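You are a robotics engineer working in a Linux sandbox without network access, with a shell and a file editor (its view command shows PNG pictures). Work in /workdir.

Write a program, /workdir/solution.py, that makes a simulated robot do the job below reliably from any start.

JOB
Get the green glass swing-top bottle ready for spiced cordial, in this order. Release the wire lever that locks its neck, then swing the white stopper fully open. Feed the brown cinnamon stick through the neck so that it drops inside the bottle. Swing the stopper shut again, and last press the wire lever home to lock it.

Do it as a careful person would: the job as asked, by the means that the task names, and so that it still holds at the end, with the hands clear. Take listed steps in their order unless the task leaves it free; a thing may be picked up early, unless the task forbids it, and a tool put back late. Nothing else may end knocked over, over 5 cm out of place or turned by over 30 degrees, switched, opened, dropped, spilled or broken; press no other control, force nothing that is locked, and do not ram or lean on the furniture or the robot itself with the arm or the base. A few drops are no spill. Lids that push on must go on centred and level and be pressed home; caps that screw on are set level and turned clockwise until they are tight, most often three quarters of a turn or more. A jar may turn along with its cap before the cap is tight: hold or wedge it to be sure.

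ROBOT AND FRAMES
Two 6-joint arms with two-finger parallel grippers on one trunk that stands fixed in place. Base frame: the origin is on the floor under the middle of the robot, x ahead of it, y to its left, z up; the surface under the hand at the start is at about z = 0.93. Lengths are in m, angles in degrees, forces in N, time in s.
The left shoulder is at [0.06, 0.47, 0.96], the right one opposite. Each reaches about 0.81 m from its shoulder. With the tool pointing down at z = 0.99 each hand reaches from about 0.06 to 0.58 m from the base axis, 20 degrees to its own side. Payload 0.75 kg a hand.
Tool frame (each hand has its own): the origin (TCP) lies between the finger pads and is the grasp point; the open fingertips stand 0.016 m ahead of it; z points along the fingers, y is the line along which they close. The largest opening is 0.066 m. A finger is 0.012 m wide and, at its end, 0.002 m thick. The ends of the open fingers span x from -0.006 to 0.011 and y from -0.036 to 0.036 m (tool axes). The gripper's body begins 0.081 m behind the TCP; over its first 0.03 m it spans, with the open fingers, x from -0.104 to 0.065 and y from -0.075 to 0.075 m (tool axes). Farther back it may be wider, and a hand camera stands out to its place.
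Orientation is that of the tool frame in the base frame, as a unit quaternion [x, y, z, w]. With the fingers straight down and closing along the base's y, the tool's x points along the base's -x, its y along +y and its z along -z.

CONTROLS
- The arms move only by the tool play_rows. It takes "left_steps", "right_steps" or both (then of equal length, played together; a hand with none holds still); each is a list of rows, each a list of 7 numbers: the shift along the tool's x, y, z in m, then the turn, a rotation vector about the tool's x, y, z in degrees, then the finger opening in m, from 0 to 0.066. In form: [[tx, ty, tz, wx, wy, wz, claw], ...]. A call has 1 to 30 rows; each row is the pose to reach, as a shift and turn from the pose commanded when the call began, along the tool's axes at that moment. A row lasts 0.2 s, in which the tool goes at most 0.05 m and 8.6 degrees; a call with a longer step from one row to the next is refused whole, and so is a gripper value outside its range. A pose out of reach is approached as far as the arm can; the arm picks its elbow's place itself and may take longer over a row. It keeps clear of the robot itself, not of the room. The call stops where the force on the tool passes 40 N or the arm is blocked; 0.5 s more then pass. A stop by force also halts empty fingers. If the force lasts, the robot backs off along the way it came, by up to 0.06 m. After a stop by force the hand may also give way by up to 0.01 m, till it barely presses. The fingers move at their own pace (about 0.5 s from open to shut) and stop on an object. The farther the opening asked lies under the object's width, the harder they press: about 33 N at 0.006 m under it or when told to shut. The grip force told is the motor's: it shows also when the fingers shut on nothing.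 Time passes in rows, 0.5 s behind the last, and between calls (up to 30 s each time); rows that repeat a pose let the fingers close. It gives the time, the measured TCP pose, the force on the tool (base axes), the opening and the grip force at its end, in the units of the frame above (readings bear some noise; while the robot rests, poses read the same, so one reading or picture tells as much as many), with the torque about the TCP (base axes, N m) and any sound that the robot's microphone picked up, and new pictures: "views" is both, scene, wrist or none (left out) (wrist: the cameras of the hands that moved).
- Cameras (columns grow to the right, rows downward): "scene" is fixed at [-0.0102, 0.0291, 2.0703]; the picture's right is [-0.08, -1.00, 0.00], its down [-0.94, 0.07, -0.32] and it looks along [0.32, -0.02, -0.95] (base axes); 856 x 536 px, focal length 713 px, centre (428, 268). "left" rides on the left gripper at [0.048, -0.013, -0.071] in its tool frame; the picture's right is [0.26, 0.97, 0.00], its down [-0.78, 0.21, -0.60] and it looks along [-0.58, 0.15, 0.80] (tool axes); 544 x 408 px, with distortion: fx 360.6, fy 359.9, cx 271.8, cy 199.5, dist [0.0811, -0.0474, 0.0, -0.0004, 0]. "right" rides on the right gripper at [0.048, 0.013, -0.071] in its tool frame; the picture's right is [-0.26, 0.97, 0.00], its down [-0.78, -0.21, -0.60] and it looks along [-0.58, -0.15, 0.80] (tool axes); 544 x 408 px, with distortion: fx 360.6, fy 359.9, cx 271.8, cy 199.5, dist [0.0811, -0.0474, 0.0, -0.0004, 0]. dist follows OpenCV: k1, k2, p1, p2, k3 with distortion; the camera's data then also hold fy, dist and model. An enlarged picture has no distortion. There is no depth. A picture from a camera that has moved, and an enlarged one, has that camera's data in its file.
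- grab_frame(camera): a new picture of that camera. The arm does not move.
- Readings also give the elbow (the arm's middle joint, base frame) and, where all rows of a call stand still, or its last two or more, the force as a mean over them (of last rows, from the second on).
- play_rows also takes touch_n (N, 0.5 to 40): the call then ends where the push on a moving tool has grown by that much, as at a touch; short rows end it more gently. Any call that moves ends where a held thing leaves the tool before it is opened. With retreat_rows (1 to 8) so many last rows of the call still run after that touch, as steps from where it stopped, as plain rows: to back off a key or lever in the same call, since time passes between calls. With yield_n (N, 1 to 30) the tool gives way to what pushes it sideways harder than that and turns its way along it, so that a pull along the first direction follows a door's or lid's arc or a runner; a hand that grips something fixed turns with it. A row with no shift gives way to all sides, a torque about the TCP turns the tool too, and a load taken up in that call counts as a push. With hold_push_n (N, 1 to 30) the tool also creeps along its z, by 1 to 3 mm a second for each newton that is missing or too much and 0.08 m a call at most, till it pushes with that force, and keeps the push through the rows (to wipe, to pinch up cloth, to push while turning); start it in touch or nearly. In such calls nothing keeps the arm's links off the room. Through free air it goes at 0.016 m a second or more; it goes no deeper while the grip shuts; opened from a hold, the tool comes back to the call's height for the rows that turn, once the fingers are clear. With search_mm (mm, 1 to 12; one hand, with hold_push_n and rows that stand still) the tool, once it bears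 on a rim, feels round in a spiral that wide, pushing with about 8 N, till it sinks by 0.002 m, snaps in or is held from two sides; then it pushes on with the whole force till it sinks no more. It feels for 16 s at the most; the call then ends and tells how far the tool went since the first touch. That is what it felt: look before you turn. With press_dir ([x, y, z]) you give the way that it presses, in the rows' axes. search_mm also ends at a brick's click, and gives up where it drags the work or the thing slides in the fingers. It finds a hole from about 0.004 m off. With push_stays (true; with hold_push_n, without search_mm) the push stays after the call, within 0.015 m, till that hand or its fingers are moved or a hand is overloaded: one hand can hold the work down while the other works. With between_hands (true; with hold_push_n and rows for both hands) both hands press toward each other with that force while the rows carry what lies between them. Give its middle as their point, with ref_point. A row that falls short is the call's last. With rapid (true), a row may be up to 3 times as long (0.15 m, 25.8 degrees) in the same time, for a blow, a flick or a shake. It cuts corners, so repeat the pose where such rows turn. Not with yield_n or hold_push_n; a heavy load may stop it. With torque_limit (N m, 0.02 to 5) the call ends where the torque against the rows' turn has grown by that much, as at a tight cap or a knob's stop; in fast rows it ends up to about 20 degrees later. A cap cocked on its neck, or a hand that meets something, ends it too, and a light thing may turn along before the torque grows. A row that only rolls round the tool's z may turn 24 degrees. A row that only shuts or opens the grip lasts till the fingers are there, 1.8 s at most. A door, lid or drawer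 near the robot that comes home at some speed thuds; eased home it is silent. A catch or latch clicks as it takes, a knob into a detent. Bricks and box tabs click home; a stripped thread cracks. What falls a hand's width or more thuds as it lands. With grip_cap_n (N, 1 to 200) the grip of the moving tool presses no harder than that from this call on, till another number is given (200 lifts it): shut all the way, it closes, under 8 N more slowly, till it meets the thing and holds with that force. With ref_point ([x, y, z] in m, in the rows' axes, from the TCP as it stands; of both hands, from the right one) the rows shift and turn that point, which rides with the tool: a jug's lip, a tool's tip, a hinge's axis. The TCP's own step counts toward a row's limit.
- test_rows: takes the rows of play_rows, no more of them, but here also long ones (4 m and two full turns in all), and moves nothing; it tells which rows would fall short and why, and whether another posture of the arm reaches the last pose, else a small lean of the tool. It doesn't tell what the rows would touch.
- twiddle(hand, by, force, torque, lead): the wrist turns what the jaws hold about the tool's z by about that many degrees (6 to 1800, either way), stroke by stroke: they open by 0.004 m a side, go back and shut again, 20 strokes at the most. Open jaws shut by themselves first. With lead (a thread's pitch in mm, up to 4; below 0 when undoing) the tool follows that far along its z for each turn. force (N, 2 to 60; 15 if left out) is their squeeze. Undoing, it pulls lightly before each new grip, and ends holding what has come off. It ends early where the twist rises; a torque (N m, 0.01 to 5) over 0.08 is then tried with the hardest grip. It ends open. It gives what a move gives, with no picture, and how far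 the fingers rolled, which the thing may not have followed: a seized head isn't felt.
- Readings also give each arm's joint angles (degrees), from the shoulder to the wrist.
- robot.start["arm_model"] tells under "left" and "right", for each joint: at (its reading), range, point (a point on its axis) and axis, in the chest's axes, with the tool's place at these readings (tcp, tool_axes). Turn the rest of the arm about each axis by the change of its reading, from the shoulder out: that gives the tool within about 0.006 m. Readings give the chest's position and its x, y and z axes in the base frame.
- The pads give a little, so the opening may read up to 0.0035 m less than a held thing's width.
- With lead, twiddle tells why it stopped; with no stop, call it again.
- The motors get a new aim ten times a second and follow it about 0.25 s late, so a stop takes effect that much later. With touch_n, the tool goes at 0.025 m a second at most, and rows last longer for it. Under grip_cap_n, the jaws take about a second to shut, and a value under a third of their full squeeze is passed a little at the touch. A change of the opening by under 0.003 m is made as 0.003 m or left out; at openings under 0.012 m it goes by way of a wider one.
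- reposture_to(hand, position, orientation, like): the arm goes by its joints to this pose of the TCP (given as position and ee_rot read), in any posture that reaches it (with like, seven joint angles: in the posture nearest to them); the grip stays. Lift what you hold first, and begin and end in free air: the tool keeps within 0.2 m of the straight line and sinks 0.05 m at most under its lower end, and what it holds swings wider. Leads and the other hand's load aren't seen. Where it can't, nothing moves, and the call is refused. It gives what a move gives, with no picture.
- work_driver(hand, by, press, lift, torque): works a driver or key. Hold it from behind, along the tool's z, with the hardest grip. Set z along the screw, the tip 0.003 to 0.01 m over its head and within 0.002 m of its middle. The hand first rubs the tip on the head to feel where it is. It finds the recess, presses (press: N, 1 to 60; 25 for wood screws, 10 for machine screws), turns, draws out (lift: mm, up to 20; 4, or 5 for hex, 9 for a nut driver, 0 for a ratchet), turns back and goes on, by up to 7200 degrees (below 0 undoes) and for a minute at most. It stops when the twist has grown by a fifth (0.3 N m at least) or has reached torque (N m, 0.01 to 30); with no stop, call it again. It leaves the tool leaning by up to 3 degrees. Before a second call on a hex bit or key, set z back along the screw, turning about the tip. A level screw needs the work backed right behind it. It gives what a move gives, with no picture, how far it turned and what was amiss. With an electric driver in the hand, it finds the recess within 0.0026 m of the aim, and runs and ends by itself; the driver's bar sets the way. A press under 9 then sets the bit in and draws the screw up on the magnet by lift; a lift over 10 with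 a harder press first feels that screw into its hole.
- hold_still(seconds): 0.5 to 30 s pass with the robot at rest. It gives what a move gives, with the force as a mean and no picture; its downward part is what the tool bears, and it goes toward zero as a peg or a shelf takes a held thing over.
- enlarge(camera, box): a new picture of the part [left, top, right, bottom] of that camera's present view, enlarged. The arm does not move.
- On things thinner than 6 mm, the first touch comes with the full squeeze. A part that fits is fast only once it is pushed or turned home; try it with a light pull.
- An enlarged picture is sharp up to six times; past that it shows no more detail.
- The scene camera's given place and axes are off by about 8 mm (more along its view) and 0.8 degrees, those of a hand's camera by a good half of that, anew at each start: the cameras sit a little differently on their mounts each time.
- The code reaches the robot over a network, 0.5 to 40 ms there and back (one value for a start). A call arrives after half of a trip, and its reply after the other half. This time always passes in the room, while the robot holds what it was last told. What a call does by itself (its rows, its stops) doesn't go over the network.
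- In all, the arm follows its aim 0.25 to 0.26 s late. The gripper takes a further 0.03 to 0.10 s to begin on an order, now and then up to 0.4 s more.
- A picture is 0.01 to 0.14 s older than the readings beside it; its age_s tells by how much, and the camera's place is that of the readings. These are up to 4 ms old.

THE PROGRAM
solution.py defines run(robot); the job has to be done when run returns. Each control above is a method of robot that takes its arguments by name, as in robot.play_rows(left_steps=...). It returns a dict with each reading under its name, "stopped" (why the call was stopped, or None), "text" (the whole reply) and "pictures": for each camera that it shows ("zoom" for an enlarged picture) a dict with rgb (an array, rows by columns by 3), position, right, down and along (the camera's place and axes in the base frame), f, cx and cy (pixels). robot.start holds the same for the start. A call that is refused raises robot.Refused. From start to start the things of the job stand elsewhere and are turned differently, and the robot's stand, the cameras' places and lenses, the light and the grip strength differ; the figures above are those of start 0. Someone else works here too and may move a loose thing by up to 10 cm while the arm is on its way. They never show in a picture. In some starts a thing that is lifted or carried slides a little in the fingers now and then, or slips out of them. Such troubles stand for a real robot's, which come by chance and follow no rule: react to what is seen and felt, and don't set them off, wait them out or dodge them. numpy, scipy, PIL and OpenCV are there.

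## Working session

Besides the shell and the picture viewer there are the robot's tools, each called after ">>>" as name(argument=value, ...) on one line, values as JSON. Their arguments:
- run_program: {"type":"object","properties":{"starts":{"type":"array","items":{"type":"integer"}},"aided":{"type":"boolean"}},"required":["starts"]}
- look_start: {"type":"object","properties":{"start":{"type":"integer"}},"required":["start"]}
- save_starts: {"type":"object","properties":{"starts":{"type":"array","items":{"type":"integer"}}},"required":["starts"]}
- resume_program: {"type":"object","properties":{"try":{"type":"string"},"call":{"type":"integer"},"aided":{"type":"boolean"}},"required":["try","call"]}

Start 0 reads:
time: 0.0
left_position: [0.3005, 0.4702, 1.1582]
left_ee_rot: [0.001, 1.0, 0.0, -0.003]
left_wrist_force: [0.7, 0.7, 0.1]
left_ft_torque: [0.0, 0.07, -0.01]
left_finger_gap: 0.066
left_finger_force: 0.0
left_joint angles: [-0.1, -19.3, 0.0, 90.8, 0.0, 108.9, -0.2]
left_elbow: [0.0172, 0.4699, 1.2631]
right_position: [0.3005, -0.4704, 1.1589]
right_ee_rot: [0.002, 1.0, -0.001, -0.003]
right_wrist_force: [-0.4, -0.1, 0.6]
right_ft_torque: [-0.01, 0.0, 0.01]
right_finger_gap: 0.066
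right_finger_force: 0.0
right_joint angles: [0.0, -19.3, 0.0, 90.7, -0.1, 108.9, 0.1]
right_elbow: [0.0171, -0.47, 1.263]
chest position: [0.0002, 0.0, 0.9601]
chest axes: [[1.0, 0.0, 0.0], [0.0, 1.0, 0.0], [0.0, 0.0, 1.0]]
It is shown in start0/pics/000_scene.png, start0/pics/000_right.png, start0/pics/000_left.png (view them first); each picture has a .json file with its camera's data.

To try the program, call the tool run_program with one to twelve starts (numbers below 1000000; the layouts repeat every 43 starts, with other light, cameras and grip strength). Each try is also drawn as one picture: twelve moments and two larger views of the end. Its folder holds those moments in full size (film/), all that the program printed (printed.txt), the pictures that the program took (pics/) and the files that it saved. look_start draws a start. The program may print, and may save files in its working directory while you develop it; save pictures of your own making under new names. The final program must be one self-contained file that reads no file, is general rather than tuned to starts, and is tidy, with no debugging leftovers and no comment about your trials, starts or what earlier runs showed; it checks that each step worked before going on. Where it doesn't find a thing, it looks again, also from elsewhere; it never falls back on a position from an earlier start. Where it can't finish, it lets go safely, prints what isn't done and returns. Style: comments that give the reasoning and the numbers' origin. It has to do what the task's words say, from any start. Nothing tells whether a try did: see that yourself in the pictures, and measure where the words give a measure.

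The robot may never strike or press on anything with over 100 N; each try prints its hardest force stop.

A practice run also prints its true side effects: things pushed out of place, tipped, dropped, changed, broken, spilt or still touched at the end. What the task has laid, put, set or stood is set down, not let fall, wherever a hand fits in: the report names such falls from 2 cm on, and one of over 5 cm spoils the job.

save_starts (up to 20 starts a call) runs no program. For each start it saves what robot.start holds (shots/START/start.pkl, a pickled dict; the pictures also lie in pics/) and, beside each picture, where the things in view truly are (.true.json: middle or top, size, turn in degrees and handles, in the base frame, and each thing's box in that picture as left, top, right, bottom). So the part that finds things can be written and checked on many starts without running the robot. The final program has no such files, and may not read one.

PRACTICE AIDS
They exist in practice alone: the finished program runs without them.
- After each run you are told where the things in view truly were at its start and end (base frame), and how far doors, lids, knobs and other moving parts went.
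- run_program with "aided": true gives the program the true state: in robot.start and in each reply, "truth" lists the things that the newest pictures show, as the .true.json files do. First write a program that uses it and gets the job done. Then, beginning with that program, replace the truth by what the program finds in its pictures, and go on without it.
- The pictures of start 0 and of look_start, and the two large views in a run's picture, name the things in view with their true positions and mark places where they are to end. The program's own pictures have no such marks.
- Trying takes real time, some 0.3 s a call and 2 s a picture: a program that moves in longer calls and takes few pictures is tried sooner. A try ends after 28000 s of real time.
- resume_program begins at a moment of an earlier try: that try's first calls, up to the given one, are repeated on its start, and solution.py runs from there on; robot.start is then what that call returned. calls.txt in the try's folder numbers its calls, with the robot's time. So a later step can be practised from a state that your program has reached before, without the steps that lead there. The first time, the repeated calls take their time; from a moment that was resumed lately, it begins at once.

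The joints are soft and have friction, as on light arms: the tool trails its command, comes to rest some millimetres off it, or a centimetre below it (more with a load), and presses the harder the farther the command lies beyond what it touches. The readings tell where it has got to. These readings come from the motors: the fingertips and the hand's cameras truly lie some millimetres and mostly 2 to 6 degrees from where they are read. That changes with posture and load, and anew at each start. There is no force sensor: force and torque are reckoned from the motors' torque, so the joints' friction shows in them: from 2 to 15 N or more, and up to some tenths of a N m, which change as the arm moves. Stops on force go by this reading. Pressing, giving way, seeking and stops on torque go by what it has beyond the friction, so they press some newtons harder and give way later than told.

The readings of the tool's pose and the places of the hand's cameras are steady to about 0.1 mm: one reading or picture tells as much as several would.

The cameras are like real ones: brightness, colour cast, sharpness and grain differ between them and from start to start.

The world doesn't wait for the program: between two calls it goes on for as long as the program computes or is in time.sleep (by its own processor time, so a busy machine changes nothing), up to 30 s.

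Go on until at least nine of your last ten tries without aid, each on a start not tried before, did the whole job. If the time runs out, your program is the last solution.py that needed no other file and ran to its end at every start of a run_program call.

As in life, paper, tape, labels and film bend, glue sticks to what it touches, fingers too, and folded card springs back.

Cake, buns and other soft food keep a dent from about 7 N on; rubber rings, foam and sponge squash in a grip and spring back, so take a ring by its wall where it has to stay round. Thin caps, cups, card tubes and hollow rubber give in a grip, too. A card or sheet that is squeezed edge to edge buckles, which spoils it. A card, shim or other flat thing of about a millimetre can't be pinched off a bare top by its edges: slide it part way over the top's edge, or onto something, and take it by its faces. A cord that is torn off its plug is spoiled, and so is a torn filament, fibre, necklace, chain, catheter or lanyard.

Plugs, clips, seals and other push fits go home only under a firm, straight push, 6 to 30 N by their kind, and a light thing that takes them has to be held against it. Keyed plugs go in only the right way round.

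```bash
cd /workdir; ls -laR . | head -50; cat start0/pics/*.json; nproc; free -g; python3 -V
```

```text
.:
total 16
drwxr-xr-x  4 agent agent 4096 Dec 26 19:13 .
drwxr-xr-x 22 root  root  4096 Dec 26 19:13 ..
drwxr-xr-x  2 agent agent 4096 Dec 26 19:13 pics
drwxr-xr-x  3 agent agent 4096 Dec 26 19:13 start0

./pics:
total 8
drwxr-xr-x 2 agent agent 4096 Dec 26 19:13 .
drwxr-xr-x 4 agent agent 4096 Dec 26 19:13 ..

./start0:
total 12
drwxr-xr-x 3 agent agent 4096 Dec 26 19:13 .
drwxr-xr-x 4 agent agent 4096 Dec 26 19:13 ..
drwxr-xr-x 2 agent agent 4096 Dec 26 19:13 pics

./start0/pics:
total 1164
drwxr-xr-x 2 agent agent   4096 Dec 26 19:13 .
drwxr-xr-x 3 agent agent   4096 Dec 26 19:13 ..
-rw-r--r-- 1 agent agent    272 Jan  1  1970 000_left.json
-rw-r--r-- 1 agent agent 281330 Jan  1  1970 000_left.png
-rw-r--r-- 1 agent agent    276 Jan  1  1970 000_right.json
-rw-r--r-- 1 agent agent 255970 Jan  1  1970 000_right.png
-rw-r--r-- 1 agent agent    199 Jan  1  1970 000_scene.json
-rw-r--r-- 1 agent agent 627375 Jan  1  1970 000_scene.png
{"position": [0.2524, 0.4582, 1.23], "right": [-0.2556, 0.9668, 0.0013], "down": [0.7799, 0.2054, 0.5913], "along": [0.5714, 0.1522, -0.8064], "f": 360.6, "cx": 271.8, "cy": 199.5, "fy": 359.9, "dist": [0.0811, -0.0474, 0.0, -0.0004, 0], "model": "radial", "age_s": 0.091}{"position": [0.253, -0.4582, 1.2296], "right": [0.2593, 0.9658, -0.0025], "down": [0.7783, -0.2074, 0.5926], "along": [0.5718, -0.1557, -0.8055], "f": 360.6, "cx": 271.8, "cy": 199.5, "fy": 359.9, "dist": [0.0811, -0.0474, 0.0, -0.0004, 0], "model": "radial", "age_s": 0.096}{"position": [-0.0102, 0.0291, 2.0703], "right": [-0.0764, -0.9971, 0.0], "down": [-0.9436, 0.0723, -0.323], "along": [0.3221, -0.0247, -0.9464], "f": 712.8, "cx": 428.0, "cy": 268.0, "age_s": 0.097}2
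               total        used        free      shared  buff/cache   available
Mem:               3           0           3           0           0           3
Swap:              0           0           0
Python 3.13.15
```

View /workdir/start0/pics/000_scene.png

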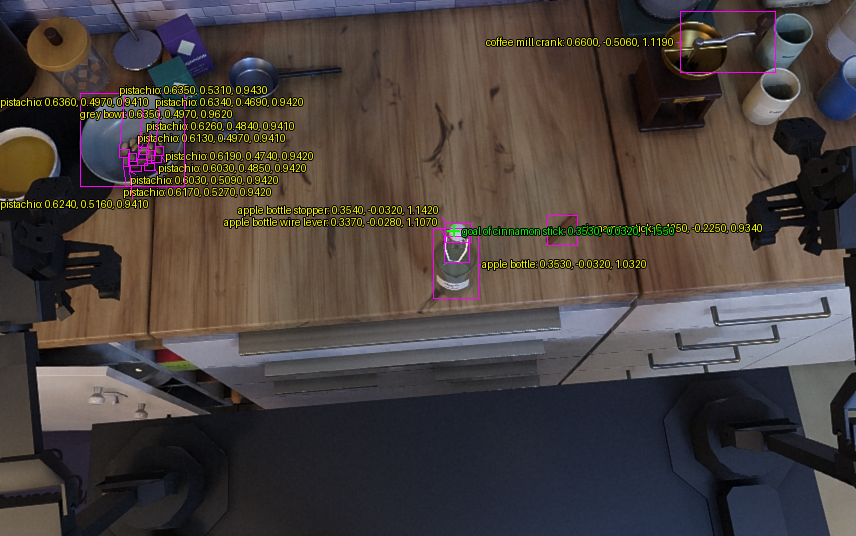

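View /workdir/start0/pics/000_right.png

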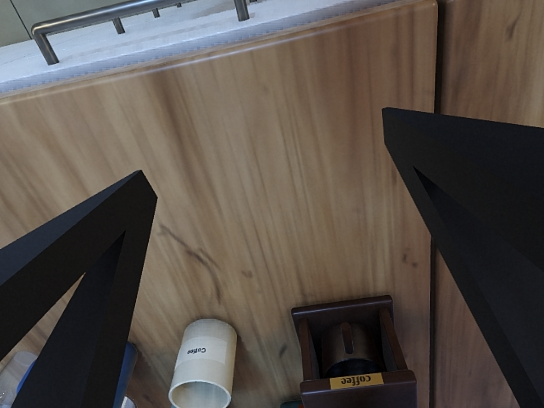

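View /workdir/start0/pics/000_left.png

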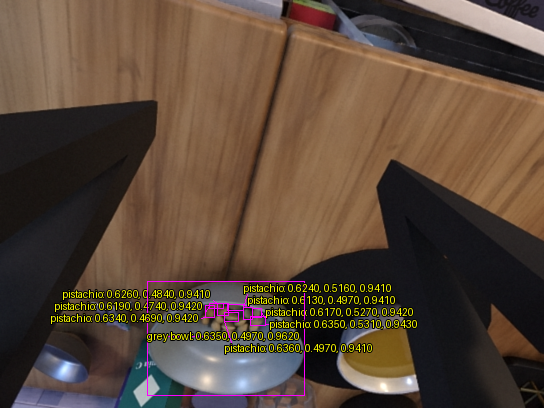

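>>> save_starts(starts=[0,1,2,3,4,5,6,7,8,9,10,11,12,13,14,15,16,17,18,19])

```text
shots/0: start.pkl, pics/000_scene.true.json, pics/000_right.true.json, pics/000_left.true.json
shots/1: start.pkl, pics/000_scene.true.json, pics/000_right.true.json, pics/000_left.true.json
shots/2: start.pkl, pics/000_scene.true.json, pics/000_right.true.json, pics/000_left.true.json
shots/3: start.pkl, pics/000_scene.true.json, pics/000_right.true.json, pics/000_left.true.json
shots/4: start.pkl, pics/000_scene.true.json, pics/000_right.true.json, pics/000_left.true.json
shots/5: start.pkl, pics/000_scene.true.json, pics/000_right.true.json, pics/000_left.true.json
shots/6: start.pkl, pics/000_scene.true.json, pics/000_right.true.json, pics/000_left.true.json
shots/7: start.pkl, pics/000_scene.true.json, pics/000_right.true.json, pics/000_left.true.json
shots/8: start.pkl, pics/000_scene.true.json, pics/000_right.true.json, pics/000_left.true.json
shots/9: start.pkl, pics/000_scene.true.json, pics/000_right.true.json, pics/000_left.true.json
shots/10: start.pkl, pics/000_scene.true.json, pics/000_right.true.json, pics/000_left.true.json
shots/11: start.pkl, pics/000_scene.true.json, pics/000_right.true.json, pics/000_left.true.json
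shots/12: start.pkl, pics/000_scene.true.json, pics/000_right.true.json, pics/000_left.true.json
shots/13: start.pkl, pics/000_scene.true.json, pics/000_right.true.json, pics/000_left.true.json
shots/14: start.pkl, pics/000_scene.true.json, pics/000_right.true.json, pics/000_left.true.json
shots/15: start.pkl, pics/000_scene.true.json, pics/000_right.true.json, pics/000_left.true.json
shots/16: start.pkl, pics/000_scene.true.json, pics/000_right.true.json, pics/000_left.true.json
shots/17: start.pkl, pics/000_scene.true.json, pics/000_right.true.json, pics/000_left.true.json
shots/18: start.pkl, pics/000_scene.true.json, pics/000_right.true.json, pics/000_left.true.json
shots/19: start.pkl, pics/000_scene.true.json, pics/000_right.true.json, pics/000_left.true.json
```

```bash
cd /workdir; ls -la shots/0 shots/0/pics; cat shots/0/pics/000_scene.true.json; python3 -c "
import pickle
d=pickle.load(open('shots/0/start.pkl','rb'))
for k,v in d.items():
    if k=='pictures':
        for c,p in v.items(): print(c,{a:(b if a!='rgb' else b.shape) for a,b in p.items()})
    else: print(k,':',v)
"; pip list 2>/dev/null
```

```text
shots/0:
total 2664
drwxr-xr-x  3 agent agent    4096 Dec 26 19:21 .
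drwxr-xr-x 22 agent agent    4096 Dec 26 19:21 ..
drwxr-xr-x  2 agent agent    4096 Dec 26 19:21 pics
-rw-r--r--  1 agent agent 2713053 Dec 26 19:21 start.pkl

shots/0/pics:
total 1196
drwxr-xr-x 2 agent agent   4096 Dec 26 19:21 .
drwxr-xr-x 3 agent agent   4096 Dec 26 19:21 ..
-rw-r--r-- 1 agent agent    272 Jan  1  1970 000_left.json
-rw-r--r-- 1 agent agent 284895 Jan  1  1970 000_left.png
-rw-r--r-- 1 agent agent   2800 Jan  1  1970 000_left.true.json
-rw-r--r-- 1 agent agent    276 Jan  1  1970 000_right.json
-rw-r--r-- 1 agent agent 272495 Jan  1  1970 000_right.png
-rw-r--r-- 1 agent agent   2539 Jan  1  1970 000_right.true.json
-rw-r--r-- 1 agent agent    199 Jan  1  1970 000_scene.json
-rw-r--r-- 1 agent agent 629987 Jan  1  1970 000_scene.png
-rw-r--r-- 1 agent agent   2999 Jan  1  1970 000_scene.true.json
{"time_s": 0.0, "things": [{"name": "apple bottle wire lever", "centre": [0.337, -0.028, 1.107], "handles": [[0.327, -0.026, 1.096]], "moves": "turns", "axis": [0.23, 0.97, 0.0], "pivot": [0.353, -0.032, 1.12], "now": -0.0, "shut_open": [0.0, 60.0], "box": [444, 236, 469, 262]}, {"name": "apple bottle stopper", "centre": [0.354, -0.032, 1.142], "handles": [[0.336, -0.028, 1.136]], "moves": "turns", "axis": [0.23, 0.97, 0.0], "pivot": [0.37, -0.036, 1.134], "now": -0.0, "shut_open": [0.0, 130.0], "box": [445, 223, 471, 242]}, {"name": "cinnamon stick", "centre": [0.425, -0.225, 0.934], "size": [0.01, 0.07, 0.008], "yaw": 40.0, "tilt": 0, "foot_top_z": [0.93, 0.938], "box": [547, 215, 577, 245]}, {"name": "apple bottle", "centre": [0.353, -0.032, 1.032], "size": [0.068, 0.068, 0.205], "yaw": -103.0, "tilt": 0, "foot_top_z": [0.93, 1.135], "box": [433, 228, 478, 298]}, {"name": "coffee mill crank", "centre": [0.66, -0.506, 1.119], "handles": [[0.66, -0.54, 1.144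]], "moves": "turns", "axis": [0.0, 0.0, -1.0], "pivot": [0.66, -0.45, 1.099], "now": -0.0, "shut_open": [0.0, 360.0], "box": [680, 11, 775, 72]}, {"name": "pistachio", "centre": [0.603, 0.485, 0.942], "size": [0.019, 0.012, 0.01], "yaw": -120.0, "tilt": 162, "foot_top_z": [0.934, 0.95], "box": [144, 163, 154, 170]}, {"name": "pistachio", "centre": [0.603, 0.509, 0.942], "size": [0.019, 0.012, 0.01], "yaw": -100.0, "tilt": 162, "foot_top_z": [0.934, 0.95], "box": [130, 165, 141, 171]}, {"name": "pistachio", "centre": [0.613, 0.497, 0.941], "size": [0.019, 0.012, 0.01], "yaw": -86.0, "tilt": 17, "foot_top_z": [0.935, 0.948], "box": [137, 159, 147, 165]}, {"name": "pistachio", "centre": [0.619, 0.474, 0.942], "size": [0.019, 0.012, 0.01], "yaw": -68.0, "tilt": 163, "foot_top_z": [0.934, 0.95], "box": [151, 155, 161, 162]}, {"name": "pistachio", "centre": [0.617, 0.527, 0.942], "size": [0.019, 0.012, 0.01], "yaw": 174.0, "tilt": 165, "foot_top_z": [0.934, 0.949], "box": [123, 157, 129, 166]}, {"name": "pistachio", "centre": [0.626, 0.484, 0.941], "size": [0.019, 0.012, 0.01], "yaw": -33.0, "tilt": 17, "foot_top_z": [0.935, 0.948], "box": [146, 150, 154, 160]}, {"name": "grey bowl", "centre": [0.635, 0.497, 0.962], "size": [0.176, 0.172, 0.063], "yaw": 0.0, "tilt": 0, "foot_top_z": [0.93, 0.993], "box": [80, 93, 184, 186]}, {"name": "pistachio", "centre": [0.624, 0.516, 0.941], "size": [0.019, 0.012, 0.01], "yaw": -148.0, "tilt": 17, "foot_top_z": [0.935, 0.948], "box": [128, 153, 136, 161]}, {"name": "pistachio", "centre": [0.634, 0.469, 0.942], "size": [0.019, 0.012, 0.01], "yaw": 30.0, "tilt": 167, "foot_top_z": [0.935, 0.949], "box": [155, 146, 163, 155]}, {"name": "pistachio", "centre": [0.636, 0.497, 0.941], "size": [0.019, 0.012, 0.01], "yaw": 92.0, "tilt": 17, "foot_top_z":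 [0.935, 0.948], "box": [138, 147, 148, 154]}, {"name": "pistachio", "centre": [0.635, 0.531, 0.943], "size": [0.019, 0.012, 0.01], "yaw": 116.0, "tilt": 53, "foot_top_z": [0.933, 0.952], "box": [119, 149, 129, 157]}]}stopped : None
text : time: 0.0
left_position: [0.3005, 0.4702, 1.1582]
left_ee_rot: [0.001, 1.0, 0.0, -0.003]
left_wrist_force: [0.7, 0.7, 0.1]
left_ft_torque: [0.0, 0.07, -0.01]
left_finger_gap: 0.066
left_finger_force: 0.0
left_joint angles: [-0.1, -19.3, 0.0, 90.8, 0.0, 108.9, -0.2]
left_elbow: [0.0172, 0.4699, 1.2631]
right_position: [0.3005, -0.4704, 1.1589]
right_ee_rot: [0.002, 1.0, -0.001, -0.003]
right_wrist_force: [-0.4, -0.1, 0.6]
right_ft_torque: [-0.01, 0.0, 0.01]
right_finger_gap: 0.066
right_finger_force: 0.0
right_joint angles: [0.0, -19.3, 0.0, 90.7, -0.1, 108.9, 0.1]
right_elbow: [0.0171, -0.47, 1.263]
chest position: [0.0002, 0.0, 0.9601]
chest axes: [[1.0, 0.0, 0.0], [0.0, 1.0, 0.0], [0.0, 0.0, 1.0]]
time : 0.0
left_position : [0.3005, 0.4702, 1.1582]
left_ee_rot : [0.001, 1.0, 0.0, -0.003]
left_wrist_force : [0.7, 0.7, 0.1]
left_ft_torque : [0.0, 0.07, -0.01]
left_finger_gap : 0.066
left_finger_force : 0.0
left_joint angles : [-0.1, -19.3, 0.0, 90.8, 0.0, 108.9, -0.2]
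left_elbow : [0.0172, 0.4699, 1.2631]
right_position : [0.3005, -0.4704, 1.1589]
right_ee_rot : [0.002, 1.0, -0.001, -0.003]
right_wrist_force : [-0.4, -0.1, 0.6]
right_ft_torque : [-0.01, 0.0, 0.01]
right_finger_gap : 0.066
right_finger_force : 0.0
right_joint angles : [0.0, -19.3, 0.0, 90.7, -0.1, 108.9, 0.1]
right_elbow : [0.0171, -0.47, 1.263]
chest position : [0.0002, 0.0, 0.9601]
chest axes : [[1.0, 0.0, 0.0], [0.0, 1.0, 0.0], [0.0, 0.0, 1.0]]
scene {'position': array([-0.0102,  0.0291,  2.0703]), 'right': array([-0.0764, -0.9971,  0.    ]), 'down': array([-0.9436,  0.0723, -0.323 ]), 'along': array([ 0.3221, -0.0247, -0.9464]), 'f': 712.8, 'cx': 428.0, 'cy': 268.0, 'age_s': 0.097, 'rgb': (536, 856, 3)}
right {'position': array([ 0.253 , -0.4582,  1.2296]), 'right': array([ 0.2593,  0.9658, -0.0025]), 'down': array([ 0.7783, -0.2074,  0.5926]), 'along': array([ 0.5718, -0.1557, -0.8055]), 'f': 360.6, 'cx': 271.8, 'cy': 199.5, 'fy': 359.9, 'dist': array([ 0.0811, -0.0474,  0.    , -0.0004,  0.    ]), 'model': 'radial', 'age_s': 0.096, 'rgb': (408, 544, 3)}
left {'position': array([0.2524, 0.4582, 1.23  ]), 'right': array([-0.2556,  0.9668,  0.0013]), 'down': array([0.7799, 0.2054, 0.5913]), 'along': array([ 0.5714,  0.1522, -0.8064]), 'f': 360.6, 'cx': 271.8, 'cy': 199.5, 'fy': 359.9, 'dist': array([ 0.0811, -0.0474,  0.    , -0.0004,  0.    ]), 'model': 'radial', 'age_s': 0.091, 'rgb': (408, 544, 3)}
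arm_model : {'left': {'at': [-0.11, -19.3, 0.0, 90.81, 0.02, 108.86, -0.22], 'range': [[-175.0, 175.0], [-104.0, 70.0], [0.0, 0.0], [2.0, 178.0], [-175.0, 175.0], [-105.0, 126.0], [-175.0, 175.0]], 'point': [[0.06, 0.47, -0.048], [0.06, 0.47, 0.0], [0.06, 0.47, 0.0], [0.017, 0.4699, 0.3028], [0.2067, 0.4703, 0.3663], [0.3015, 0.4705, 0.398], [0.3009, 0.4704, 0.2933]], 'axis': [[0.0, 0.0, -1.0], [-0.0019, 1.0, 0.0], [0.0, 0.0, 0.0], [-0.0019, 1.0, 0.0], [-0.9483, -0.0018, -0.3173], [-0.0018, 1.0, -0.0004], [0.0062, 0.0004, 1.0]], 'slides': [False, False, False, False, False, False, False], 'tcp': [0.3004, 0.4704, 0.1983], 'tool_axes': [[-1.0, 0.0012, 0.0054], [0.0012, 1.0, -0.0004], [-0.0054, -0.0004, -1.0]]}, 'right': {'at': [-0.04, -19.27, 0.0, 90.66, -0.05, 108.92, 0.14], 'range': [[-175.0, 175.0], [-104.0, 70.0], [0.0, 0.0], [2.0, 178.0], [-175.0, 175.0], [-105.0, 126.0], [-175.0, 175.0]], 'point': [[0.06, -0.47, -0.0481], [0.06, -0.47, 0.0], [0.06, -0.47, 0.0], [0.0172, -0.47, 0.3028], [0.2068, -0.4701, 0.3667], [0.3015, -0.4702, 0.3986], [0.301, -0.4703, 0.2938]], 'axis': [[0.0, 0.0, 1.0], [0.0007, 1.0, 0.0], [0.0, 0.0, 0.0], [0.0007, 1.0, 0.0], [0.9477, -0.0006, 0.3191], [0.001, 1.0, -0.0009], [-0.0054, -0.0009, -1.0]], 'slides': [False, False, False, False, False, False, False], 'tcp': [0.3005, -0.4703, 0.1988], 'tool_axes': [[-1.0, 0.0042, 0.0046], [0.0042, 1.0, -0.0009], [-0.0046, -0.0009, -1.0]]}}
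```

>>> save_starts(starts=[20,21,22,23,24,25,26,27,28,29,30,31,32,33,34,35,36,37,38,39])

```text
shots/20: start.pkl, pics/000_scene.true.json, pics/000_right.true.json, pics/000_left.true.json
shots/21: start.pkl, pics/000_scene.true.json, pics/000_right.true.json, pics/000_left.true.json
shots/22: start.pkl, pics/000_scene.true.json, pics/000_right.true.json, pics/000_left.true.json
shots/23: start.pkl, pics/000_scene.true.json, pics/000_right.true.json, pics/000_left.true.json
shots/24: start.pkl, pics/000_scene.true.json, pics/000_right.true.json, pics/000_left.true.json
shots/25: start.pkl, pics/000_scene.true.json, pics/000_right.true.json, pics/000_left.true.json
shots/26: start.pkl, pics/000_scene.true.json, pics/000_right.true.json, pics/000_left.true.json
shots/27: start.pkl, pics/000_scene.true.json, pics/000_right.true.json, pics/000_left.true.json
shots/28: start.pkl, pics/000_scene.true.json, pics/000_right.true.json, pics/000_left.true.json
shots/29: start.pkl, pics/000_scene.true.json, pics/000_right.true.json, pics/000_left.true.json
shots/30: start.pkl, pics/000_scene.true.json, pics/000_right.true.json, pics/000_left.true.json
shots/31: start.pkl, pics/000_scene.true.json, pics/000_right.true.json, pics/000_left.true.json
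shots/32: start.pkl, pics/000_scene.true.json, pics/000_right.true.json, pics/000_left.true.json
shots/33: start.pkl, pics/000_scene.true.json, pics/000_right.true.json, pics/000_left.true.json
shots/34: start.pkl, pics/000_scene.true.json, pics/000_right.true.json, pics/000_left.true.json
shots/35: start.pkl, pics/000_scene.true.json, pics/000_right.true.json, pics/000_left.true.json
shots/36: start.pkl, pics/000_scene.true.json, pics/000_right.true.json, pics/000_left.true.json
shots/37: start.pkl, pics/000_scene.true.json, pics/000_right.true.json, pics/000_left.true.json
shots/38: start.pkl, pics/000_scene.true.json, pics/000_right.true.json, pics/000_left.true.json
shots/39: start.pkl, pics/000_scene.true.json, pics/000_right.true.json, pics/000_left.true.json
```

>>> save_starts(starts=[40,41,42,43,44,45,46,47,48,49,50,51,52,53,54,55,56,57,58,59])

```text
shots/40: start.pkl, pics/000_scene.true.json, pics/000_right.true.json, pics/000_left.true.json
shots/41: start.pkl, pics/000_scene.true.json, pics/000_right.true.json, pics/000_left.true.json
shots/42: start.pkl, pics/000_scene.true.json, pics/000_right.true.json, pics/000_left.true.json
shots/43: start.pkl, pics/000_scene.true.json, pics/000_right.true.json, pics/000_left.true.json
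shots/44: start.pkl, pics/000_scene.true.json, pics/000_right.true.json, pics/000_left.true.json
shots/45: start.pkl, pics/000_scene.true.json, pics/000_right.true.json, pics/000_left.true.json
shots/46: start.pkl, pics/000_scene.true.json, pics/000_right.true.json, pics/000_left.true.json
shots/47: start.pkl, pics/000_scene.true.json, pics/000_right.true.json, pics/000_left.true.json
shots/48: start.pkl, pics/000_scene.true.json, pics/000_right.true.json, pics/000_left.true.json
shots/49: start.pkl, pics/000_scene.true.json, pics/000_right.true.json, pics/000_left.true.json
shots/50: start.pkl, pics/000_scene.true.json, pics/000_right.true.json, pics/000_left.true.json
shots/51: start.pkl, pics/000_scene.true.json, pics/000_right.true.json, pics/000_left.true.json
shots/52: start.pkl, pics/000_scene.true.json, pics/000_right.true.json, pics/000_left.true.json
shots/53: start.pkl, pics/000_scene.true.json, pics/000_right.true.json, pics/000_left.true.json
shots/54: start.pkl, pics/000_scene.true.json, pics/000_right.true.json, pics/000_left.true.json
shots/55: start.pkl, pics/000_scene.true.json, pics/000_right.true.json, pics/000_left.true.json
shots/56: start.pkl, pics/000_scene.true.json, pics/000_right.true.json, pics/000_left.true.json
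shots/57: start.pkl, pics/000_scene.true.json, pics/000_right.true.json, pics/000_left.true.json
shots/58: start.pkl, pics/000_scene.true.json, pics/000_right.true.json, pics/000_left.true.json
shots/59: start.pkl, pics/000_scene.true.json, pics/000_right.true.json, pics/000_left.true.json
```

```bash
cd /workdir; mkdir -p tmp; cat > tools.py <<'E'
import json,pickle,numpy as np,cv2
def truth(s):
    return {x['name']:x for x in json.load(open(f'shots/{s}/pics/000_scene.true.json'))['things']}
def start(s): return pickle.load(open(f'shots/{s}/start.pkl','rb'))
def sheet(ims,cols,path):
    h=max(i.shape[0] for i in ims); w=max(i.shape[1] for i in ims)
    rows=(len(ims)+cols-1)//cols
    o=np.zeros((rows*h,cols*w,3),np.uint8)
    for k,i in enumerate(ims):
        r,c=divmod(k,cols); o[r*h:r*h+i.shape[0],c*w:c*w+i.shape[1]]=i
    cv2.imwrite(path,o)
E
python3 -c "
from tools import *
ims=[]
for s in range(1,13):
    im=cv2.imread(f'shots/{s}/pics/000_scene.png')[:400]
    im=cv2.resize(im,None,fx=0.7,fy=0.7,interpolation=cv2.INTER_AREA); cv2.putText(im,str(s),(5,20),0,0.7,(0,255,255),2); ims.append(im)
sheet(ims,3,'tmp/a.png')
ims=[]
for s in range(0,43):
    im=cv2.imread(f'shots/{s}/pics/000_scene.png'); b=truth(s)['apple bottle']['box']; cx=(b[0]+b[2])//2; cy=(b[1]+b[3])//2
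    im=cv2.resize(im[cy-55:cy+45,cx-40:cx+40],None,fx=2.4,fy=2.4,interpolation=cv2.INTER_CUBIC); cv2.putText(im,str(s),(5,20),0,0.7,(0,255,255),2); ims.append(im)
sheet(ims,9,'tmp/b.png')
"
```

```text
(no output)
```

View /workdir/tmp/a.png

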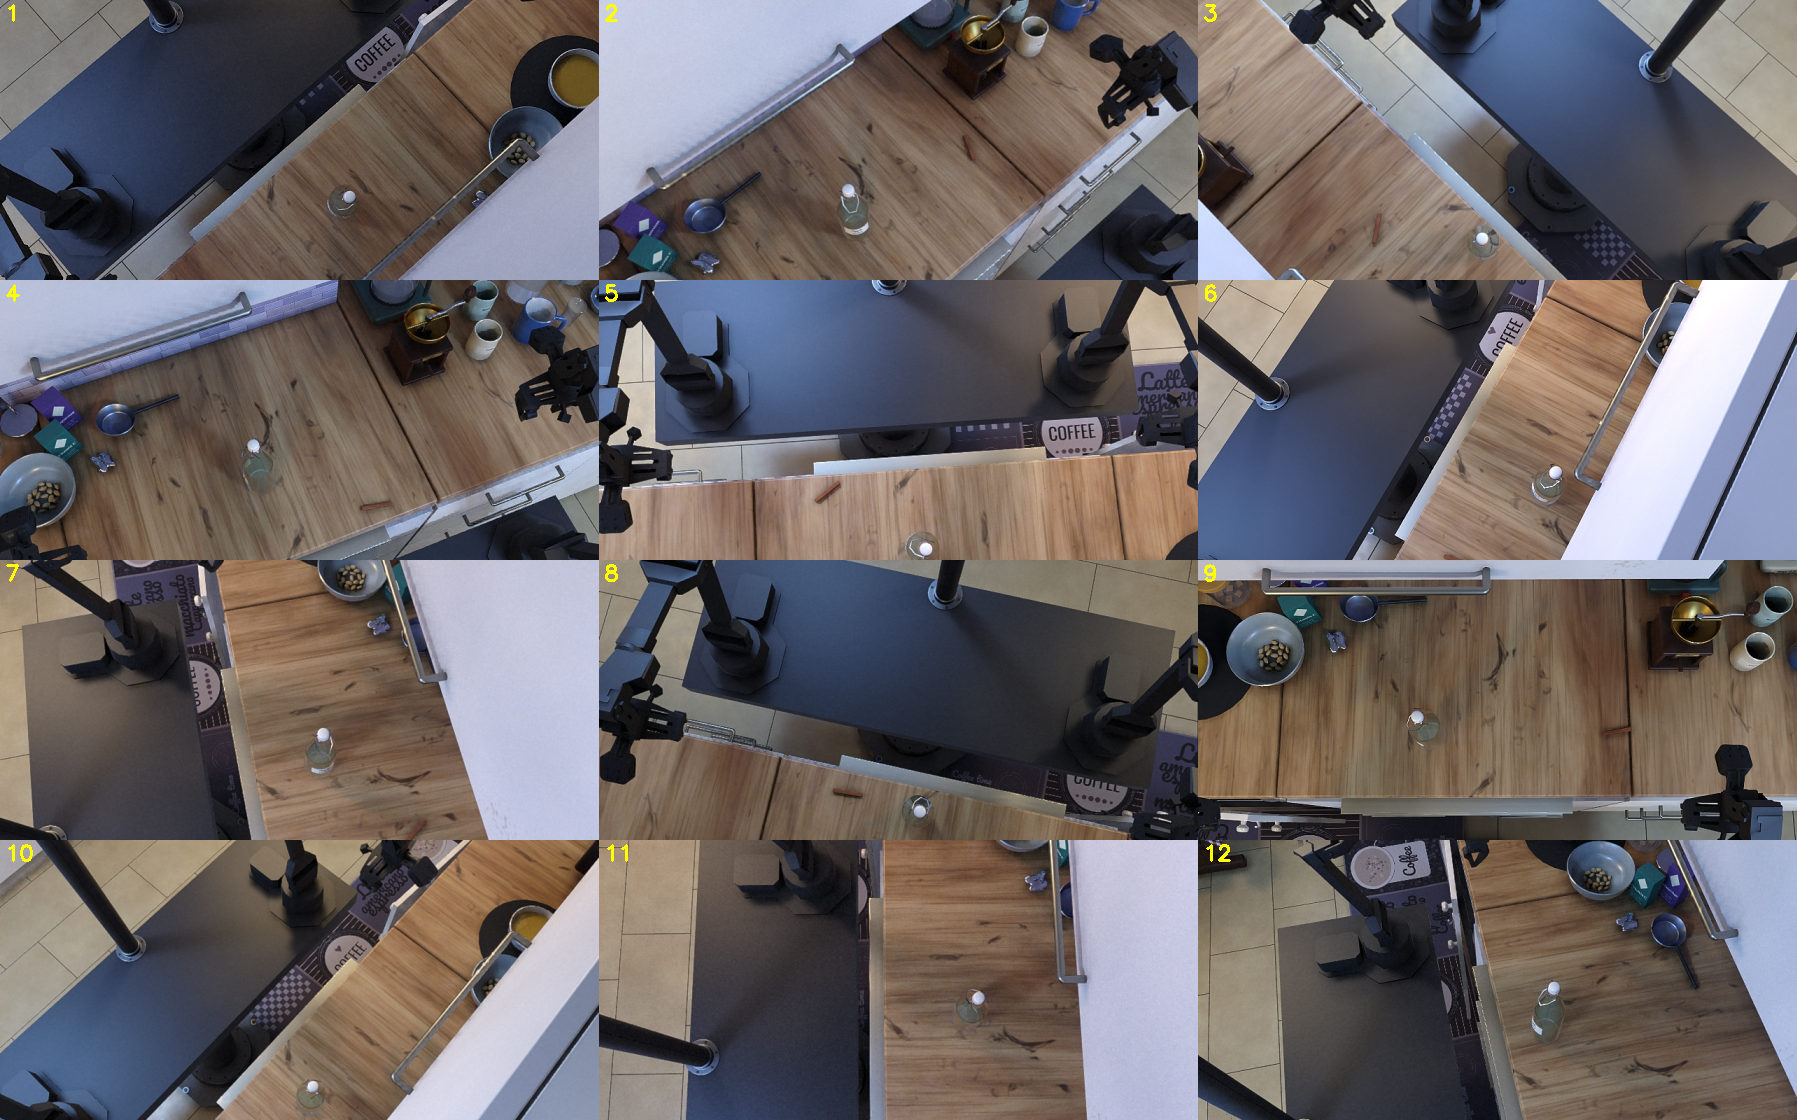

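View /workdir/tmp/b.png

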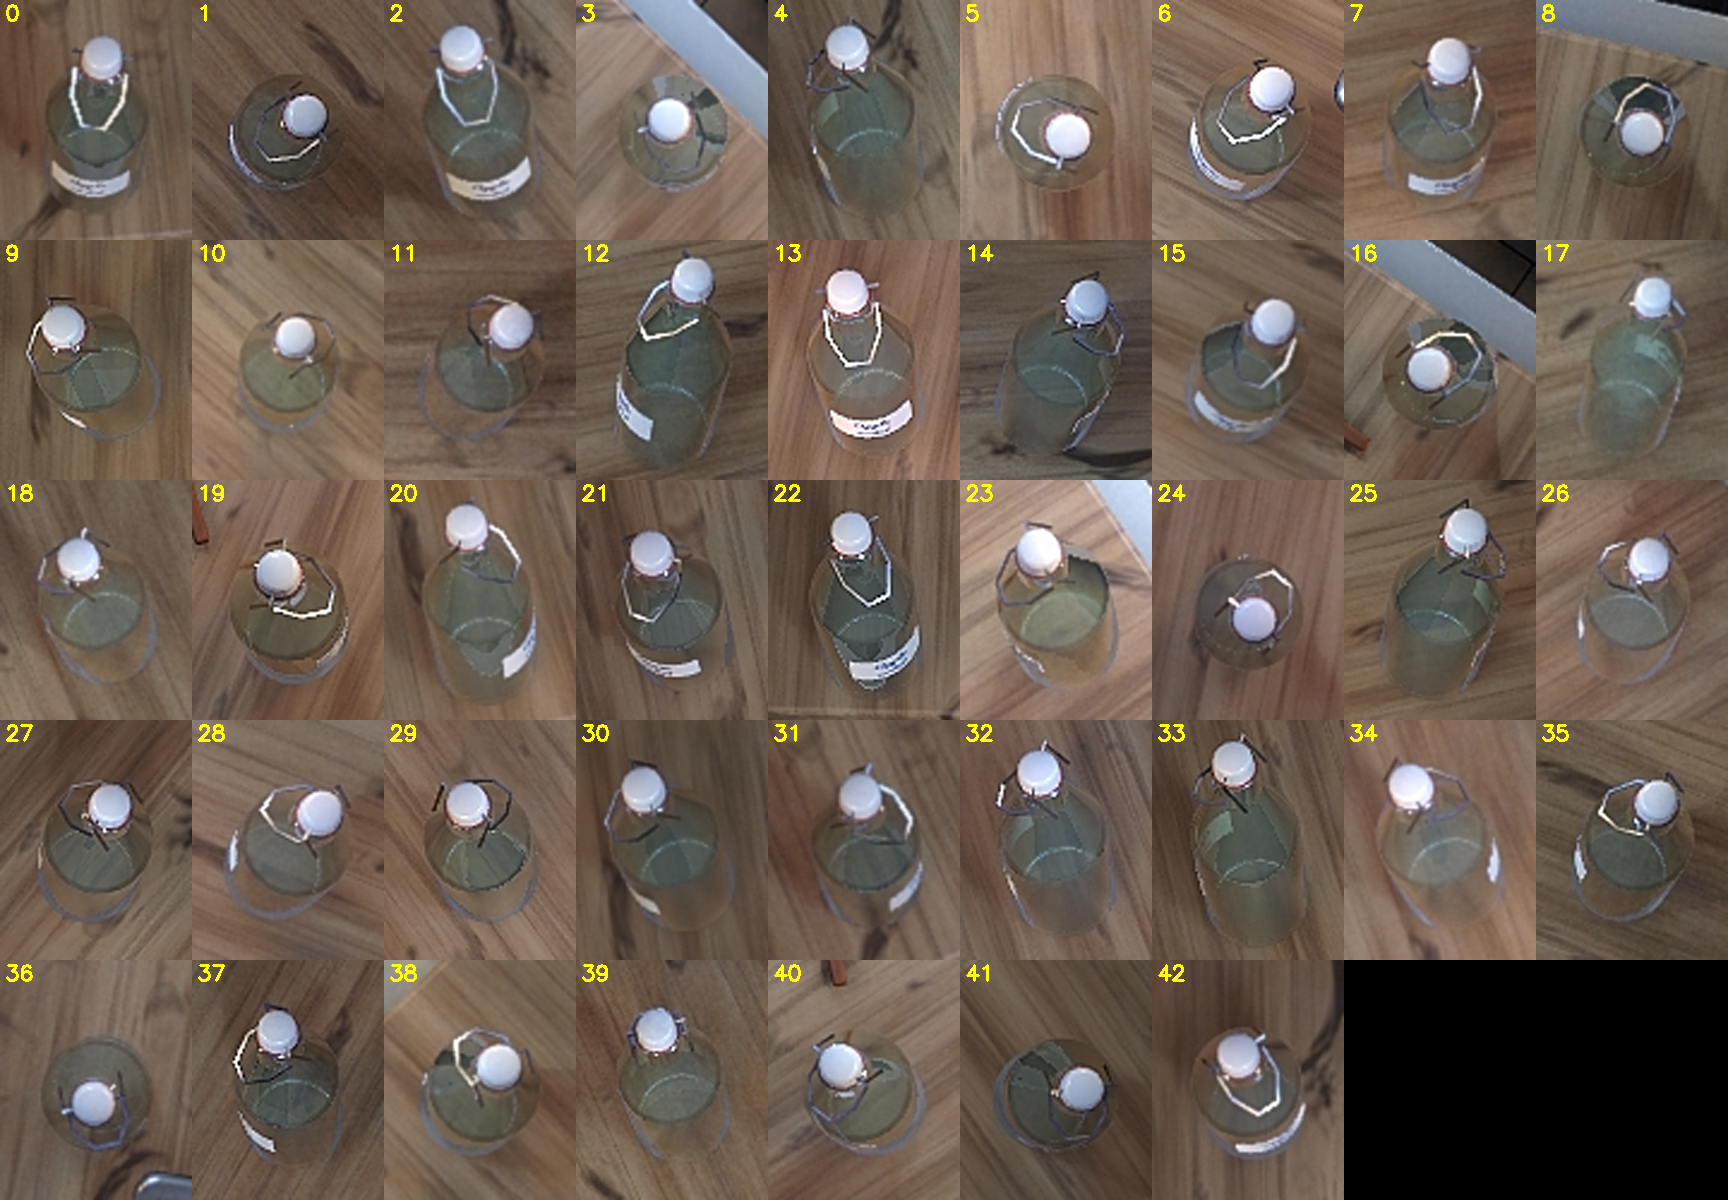

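```bash
cd /workdir; cat > lib.py <<'E'
import numpy as np, cv2, os, pickle
from scipy.spatial.transform import Rotation as Rot
np.set_printoptions(precision=4, suppress=True, linewidth=160)
def unit(v):
    v=np.asarray(v,float); return v/np.linalg.norm(v)
def frame(az,pitch,roll=0.):
    """tool z at azimuth az, pitched down by pitch; camera on top at roll 0"""
    a,p=np.radians([az,pitch])
    z=np.array([np.cos(a)*np.cos(p),np.sin(a)*np.cos(p),-np.sin(p)])
    x=np.array([np.cos(a)*np.sin(p),np.sin(a)*np.sin(p),np.cos(p)])
    R=np.column_stack([x,np.cross(z,x),z])
    return R@Rot.from_euler('z',roll,degrees=True).as_matrix()
class Arm:
    def __init__(s,robot,name):
        s.r=robot;s.n=name;s.read(robot.start);s.cp=s.p.copy();s.cR=s.R.copy();s.g=s.gap
    def read(s,o):
        n=s.n;s.o=o
        s.p=np.array(o[n+'_position']);s.R=Rot.from_quat(o[n+'_ee_rot']).as_matrix();s.gap=o[n+'_finger_gap'];s.f=np.array(o[n+'_wrist_force']);s.q=o[n+'_joint angles']
    def rows(s,poses):
        return [[*(s.cR.T@(p-s.cp)),*Rot.from_matrix(s.cR.T@R).as_rotvec(degrees=True),g] for p,R,g in poses]
    def play(s,poses,**k):
        for i in range(0,len(poses),30):
            c=poses[i:i+30]
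            rows=[[float(v) for v in r] for r in s.rows(c)]
            kk=dict(k)
            if i+30<len(poses): kk.pop('views',None)
            o=s.r.play_rows(**{s.n+'_steps':rows},**kk);s.read(o)
            s.cp,s.cR,s.g=c[-1]
            if o['stopped']:
                print('STOP',o['stopped']);s.cp=s.p.copy();s.cR=s.R.copy();break
        return o
    def go(s,p=None,R=None,g=None,step=0.04,turn=8,hold=0,**k):
        p=s.cp if p is None else np.array(p,float);R=s.cR if R is None else R;g=s.g if g is None else g
        rv=Rot.from_matrix(s.cR.T@R).as_rotvec()
        n=int(max(1,np.ceil(np.linalg.norm(p-s.cp)/step),np.ceil(np.degrees(np.linalg.norm(rv))/turn)))
        poses=[(s.cp+(p-s.cp)*t,s.cR@Rot.from_rotvec(rv*t).as_matrix(),g) for t in np.arange(1,n+1)/n]
        return s.play(poses+[poses[-1]]*hold,**k)
    def err(s):
        return f"t={s.o['time']} {s.n} p={s.p} e={(s.p-s.cp)*1000} rot={Rot.from_matrix(s.R@s.cR.T).as_rotvec(degrees=True)} f={s.f} gap={s.gap} q={s.q}"
def things(o):
    t=o.get('truth')
    if isinstance(t,dict): t=t.get('things',t)
    return {x['name']:x for x in t} if t else {}
def project(pic,P):
    d=np.asarray(P,float)-pic['position']
    return np.stack([pic['cx']+pic['f']*(d@pic['right'])/(d@pic['along']),pic['cy']+pic.get('fy',pic['f'])*(d@pic['down'])/(d@pic['along'])],-1)
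E
cat > solution.py <<'E'
import sys,os
sys.path.insert(0,'/workdir')
from lib import *
def run(robot):
    print(os.getcwd(), [a for a in dir(robot) if not a.startswith('_')])
    T=things(robot.start); print(robot.start.get('truth') is not None, list(T))
    b=np.array(T['apple bottle']['centre']); top=np.array([b[0],b[1],1.12])
    u,v=project(robot.start['pictures']['scene'],top)
    o=robot.enlarge(camera='scene',box=[int(u-45),int(v-35),int(u+45),int(v+35)])
    print(o['text']); print({k:(v if k!='rgb' else v.shape) for k,v in o['pictures']['zoom'].items()})
    L=Arm(robot,'left');Rr=Arm(robot,'right')
    print(L.R, frame(0,90))
    for A,az in ((Rr,55),(L,-60)):
        R=frame(az,20,180 if False else 0)
        print(A.err())
        o=robot.test_rows(**{A.n+'_steps':[[float(x) for x in r] for r in A.rows([(top-R[:,2]*0.1,R,0.066)])]}); print(o['text'] if isinstance(o,dict) else o)
E
```

```text
(no output)
```

>>> run_program(starts=[0], aided=true)

```text
start 0: the program ran to its end; ended at 0 s after 3 calls; force stops 0; side effects: none; picture: runs/004_start0/film.png
truly, at the start (base frame, m): apple bottle wire lever middle [0.337, -0.028, 1.107], turned to -0.0 degrees (shut 0.0, open 60.0); apple bottle stopper middle [0.354, -0.032, 1.142], turned to -0.0 degrees (shut 0.0, open 130.0); cinnamon stick middle [0.425, -0.225, 0.934], turned 40.0 degrees; apple bottle middle [0.353, -0.032, 1.032], turned -103.0 degrees; coffee mill crank middle [0.66, -0.506, 1.119], turned to -0.0 degrees (shut 0.0, open 360.0); pistachio middle [0.603, 0.485, 0.942], turned -120.0 degrees; pistachio middle [0.603, 0.509, 0.942], turned -100.0 degrees; pistachio middle [0.613, 0.497, 0.941], turned -86.0 degrees; pistachio middle [0.619, 0.474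, 0.942], turned -68.0 degrees; pistachio middle [0.617, 0.527, 0.942], turned 174.0 degrees; pistachio middle [0.626, 0.484, 0.941], turned -33.0 degrees; grey bowl middle [0.635, 0.497, 0.962], turned 0.0 degrees; pistachio middle [0.624, 0.516, 0.941], turned -148.0 degrees; pistachio middle [0.634, 0.469, 0.942], turned 30.0 degrees; pistachio middle [0.636, 0.497, 0.941], turned 92.0 degrees; pistachio middle [0.635, 0.531, 0.943], turned 116.0 degrees
truly, at the end (base frame, m): apple bottle wire lever middle [0.337, -0.028, 1.107], turned to -0.0 degrees (shut 0.0, open 60.0); apple bottle stopper middle [0.354, -0.032, 1.142], turned to -0.0 degrees (shut 0.0, open 130.0); cinnamon stick middle [0.425, -0.225, 0.934], turned 40.0 degrees; apple bottle middle [0.353, -0.032, 1.032], turned -103.0 degrees; coffee mill crank middle [0.66, -0.506, 1.119], turned to -0.0 degrees (shut 0.0, open 360.0); pistachio middle [0.603, 0.485, 0.942], turned -120.0 degrees; pistachio middle [0.603, 0.509, 0.942], turned -100.0 degrees; pistachio middle [0.613, 0.497, 0.941], turned -86.0 degrees; pistachio middle [0.619, 0.474, 0.942], turned -68.0 degrees; pistachio middle [0.617, 0.527, 0.942], turned 174.0 degrees; pistachio middle [0.626, 0.484, 0.941], turned -33.0 degrees; grey bowl middle [0.635, 0.497, 0.962], turned 0.0 degrees; pistachio middle [0.624, 0.516, 0.941], turned -148.0 degrees; pistachio middle [0.634, 0.469, 0.942], turned 30.0 degrees; pistachio middle [0.636, 0.497, 0.941], turned 92.0 degrees; pistachio middle [0.635, 0.531, 0.943], turned 116.0 degrees
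truly, parts that move: apple bottle wire lever turns from 0 (shut) to 60 (open) degrees: -0 at the start, -0 to -0 on the way, -0 at the end; apple bottle stopper turns from 0 (shut) to 130 (open) degrees: -0 at the start, -0 to -0 on the way, -0 at the end; coffee mill crank turns from 0 (shut) to 360 (open) degrees: -0 at the start, -0 to -0 on the way, -0 at the end
/workdir/runs/004_start0 ['Refused', 'start']
True ['apple bottle wire lever', 'apple bottle stopper', 'cinnamon stick', 'apple bottle', 'coffee mill crank', 'pistachio', 'grey bowl']
7.66 times; it has an f, cx and cy of its own
{'position': array([-0.0102,  0.0291,  2.0703]), 'right': array([-0.0764, -0.9971,  0.    ]), 'down': array([-0.9436,  0.0723, -0.323 ]), 'along': array([ 0.3221, -0.0247, -0.9464]), 'f': 5457.8, 'cx': 251.9, 'cy': 490.1, 'age_s': 0.071, 'rgb': (536, 856, 3)}
[[-1.     0.002 -0.006]
 [ 0.002  1.     0.   ]
 [ 0.006 -0.    -1.   ]] [[ 1.  0.  0.]
 [ 0. -1.  0.]
 [ 0.  0. -1.]]
t=0.0 right p=[ 0.3005 -0.4704  1.1589] e=[0. 0. 0.] rot=[0. 0. 0.] f=[-0.4 -0.1  0.6] gap=0.066 q=[0.0, -19.3, 0.0, 90.7, -0.1, 108.9, 0.1]
right hand would fall short: row 1 (row 1: joint 6 at its end (1 is at the shoulder); short by 0.007 m and 2.0 degrees; another posture of the arm reaches the last pose)
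t=0.0 left p=[0.3005 0.4702 1.1582] e=[0. 0. 0.] rot=[0. 0. 0.] f=[0.7 0.7 0.1] gap=0.066 q=[-0.1, -19.3, 0.0, 90.8, 0.0, 108.9, -0.2]
every row is in reach
```

```bash
cd /workdir; ls -R runs/004_start0; cat runs/004_start0/calls.txt
```

```text
runs/004_start0:
calls.txt
film
film.png
pics
printed.txt
solution.py

runs/004_start0/film:
00_0s.png
01_0s.png
02_0s.png
03_0s.png
04_0s.png
05_0s.png
06_0s.png
07_0s.png
08_0s.png
09_0s.png
10_0s.png
11_0s.png

runs/004_start0/pics:
000_left.json
000_left.png
000_right.json
000_right.png
000_scene.json
000_scene.png
001_zoom.json
001_zoom.png
1 0.0 s enlarge
2 0.1 s test_rows
3 0.1 s test_rows
```

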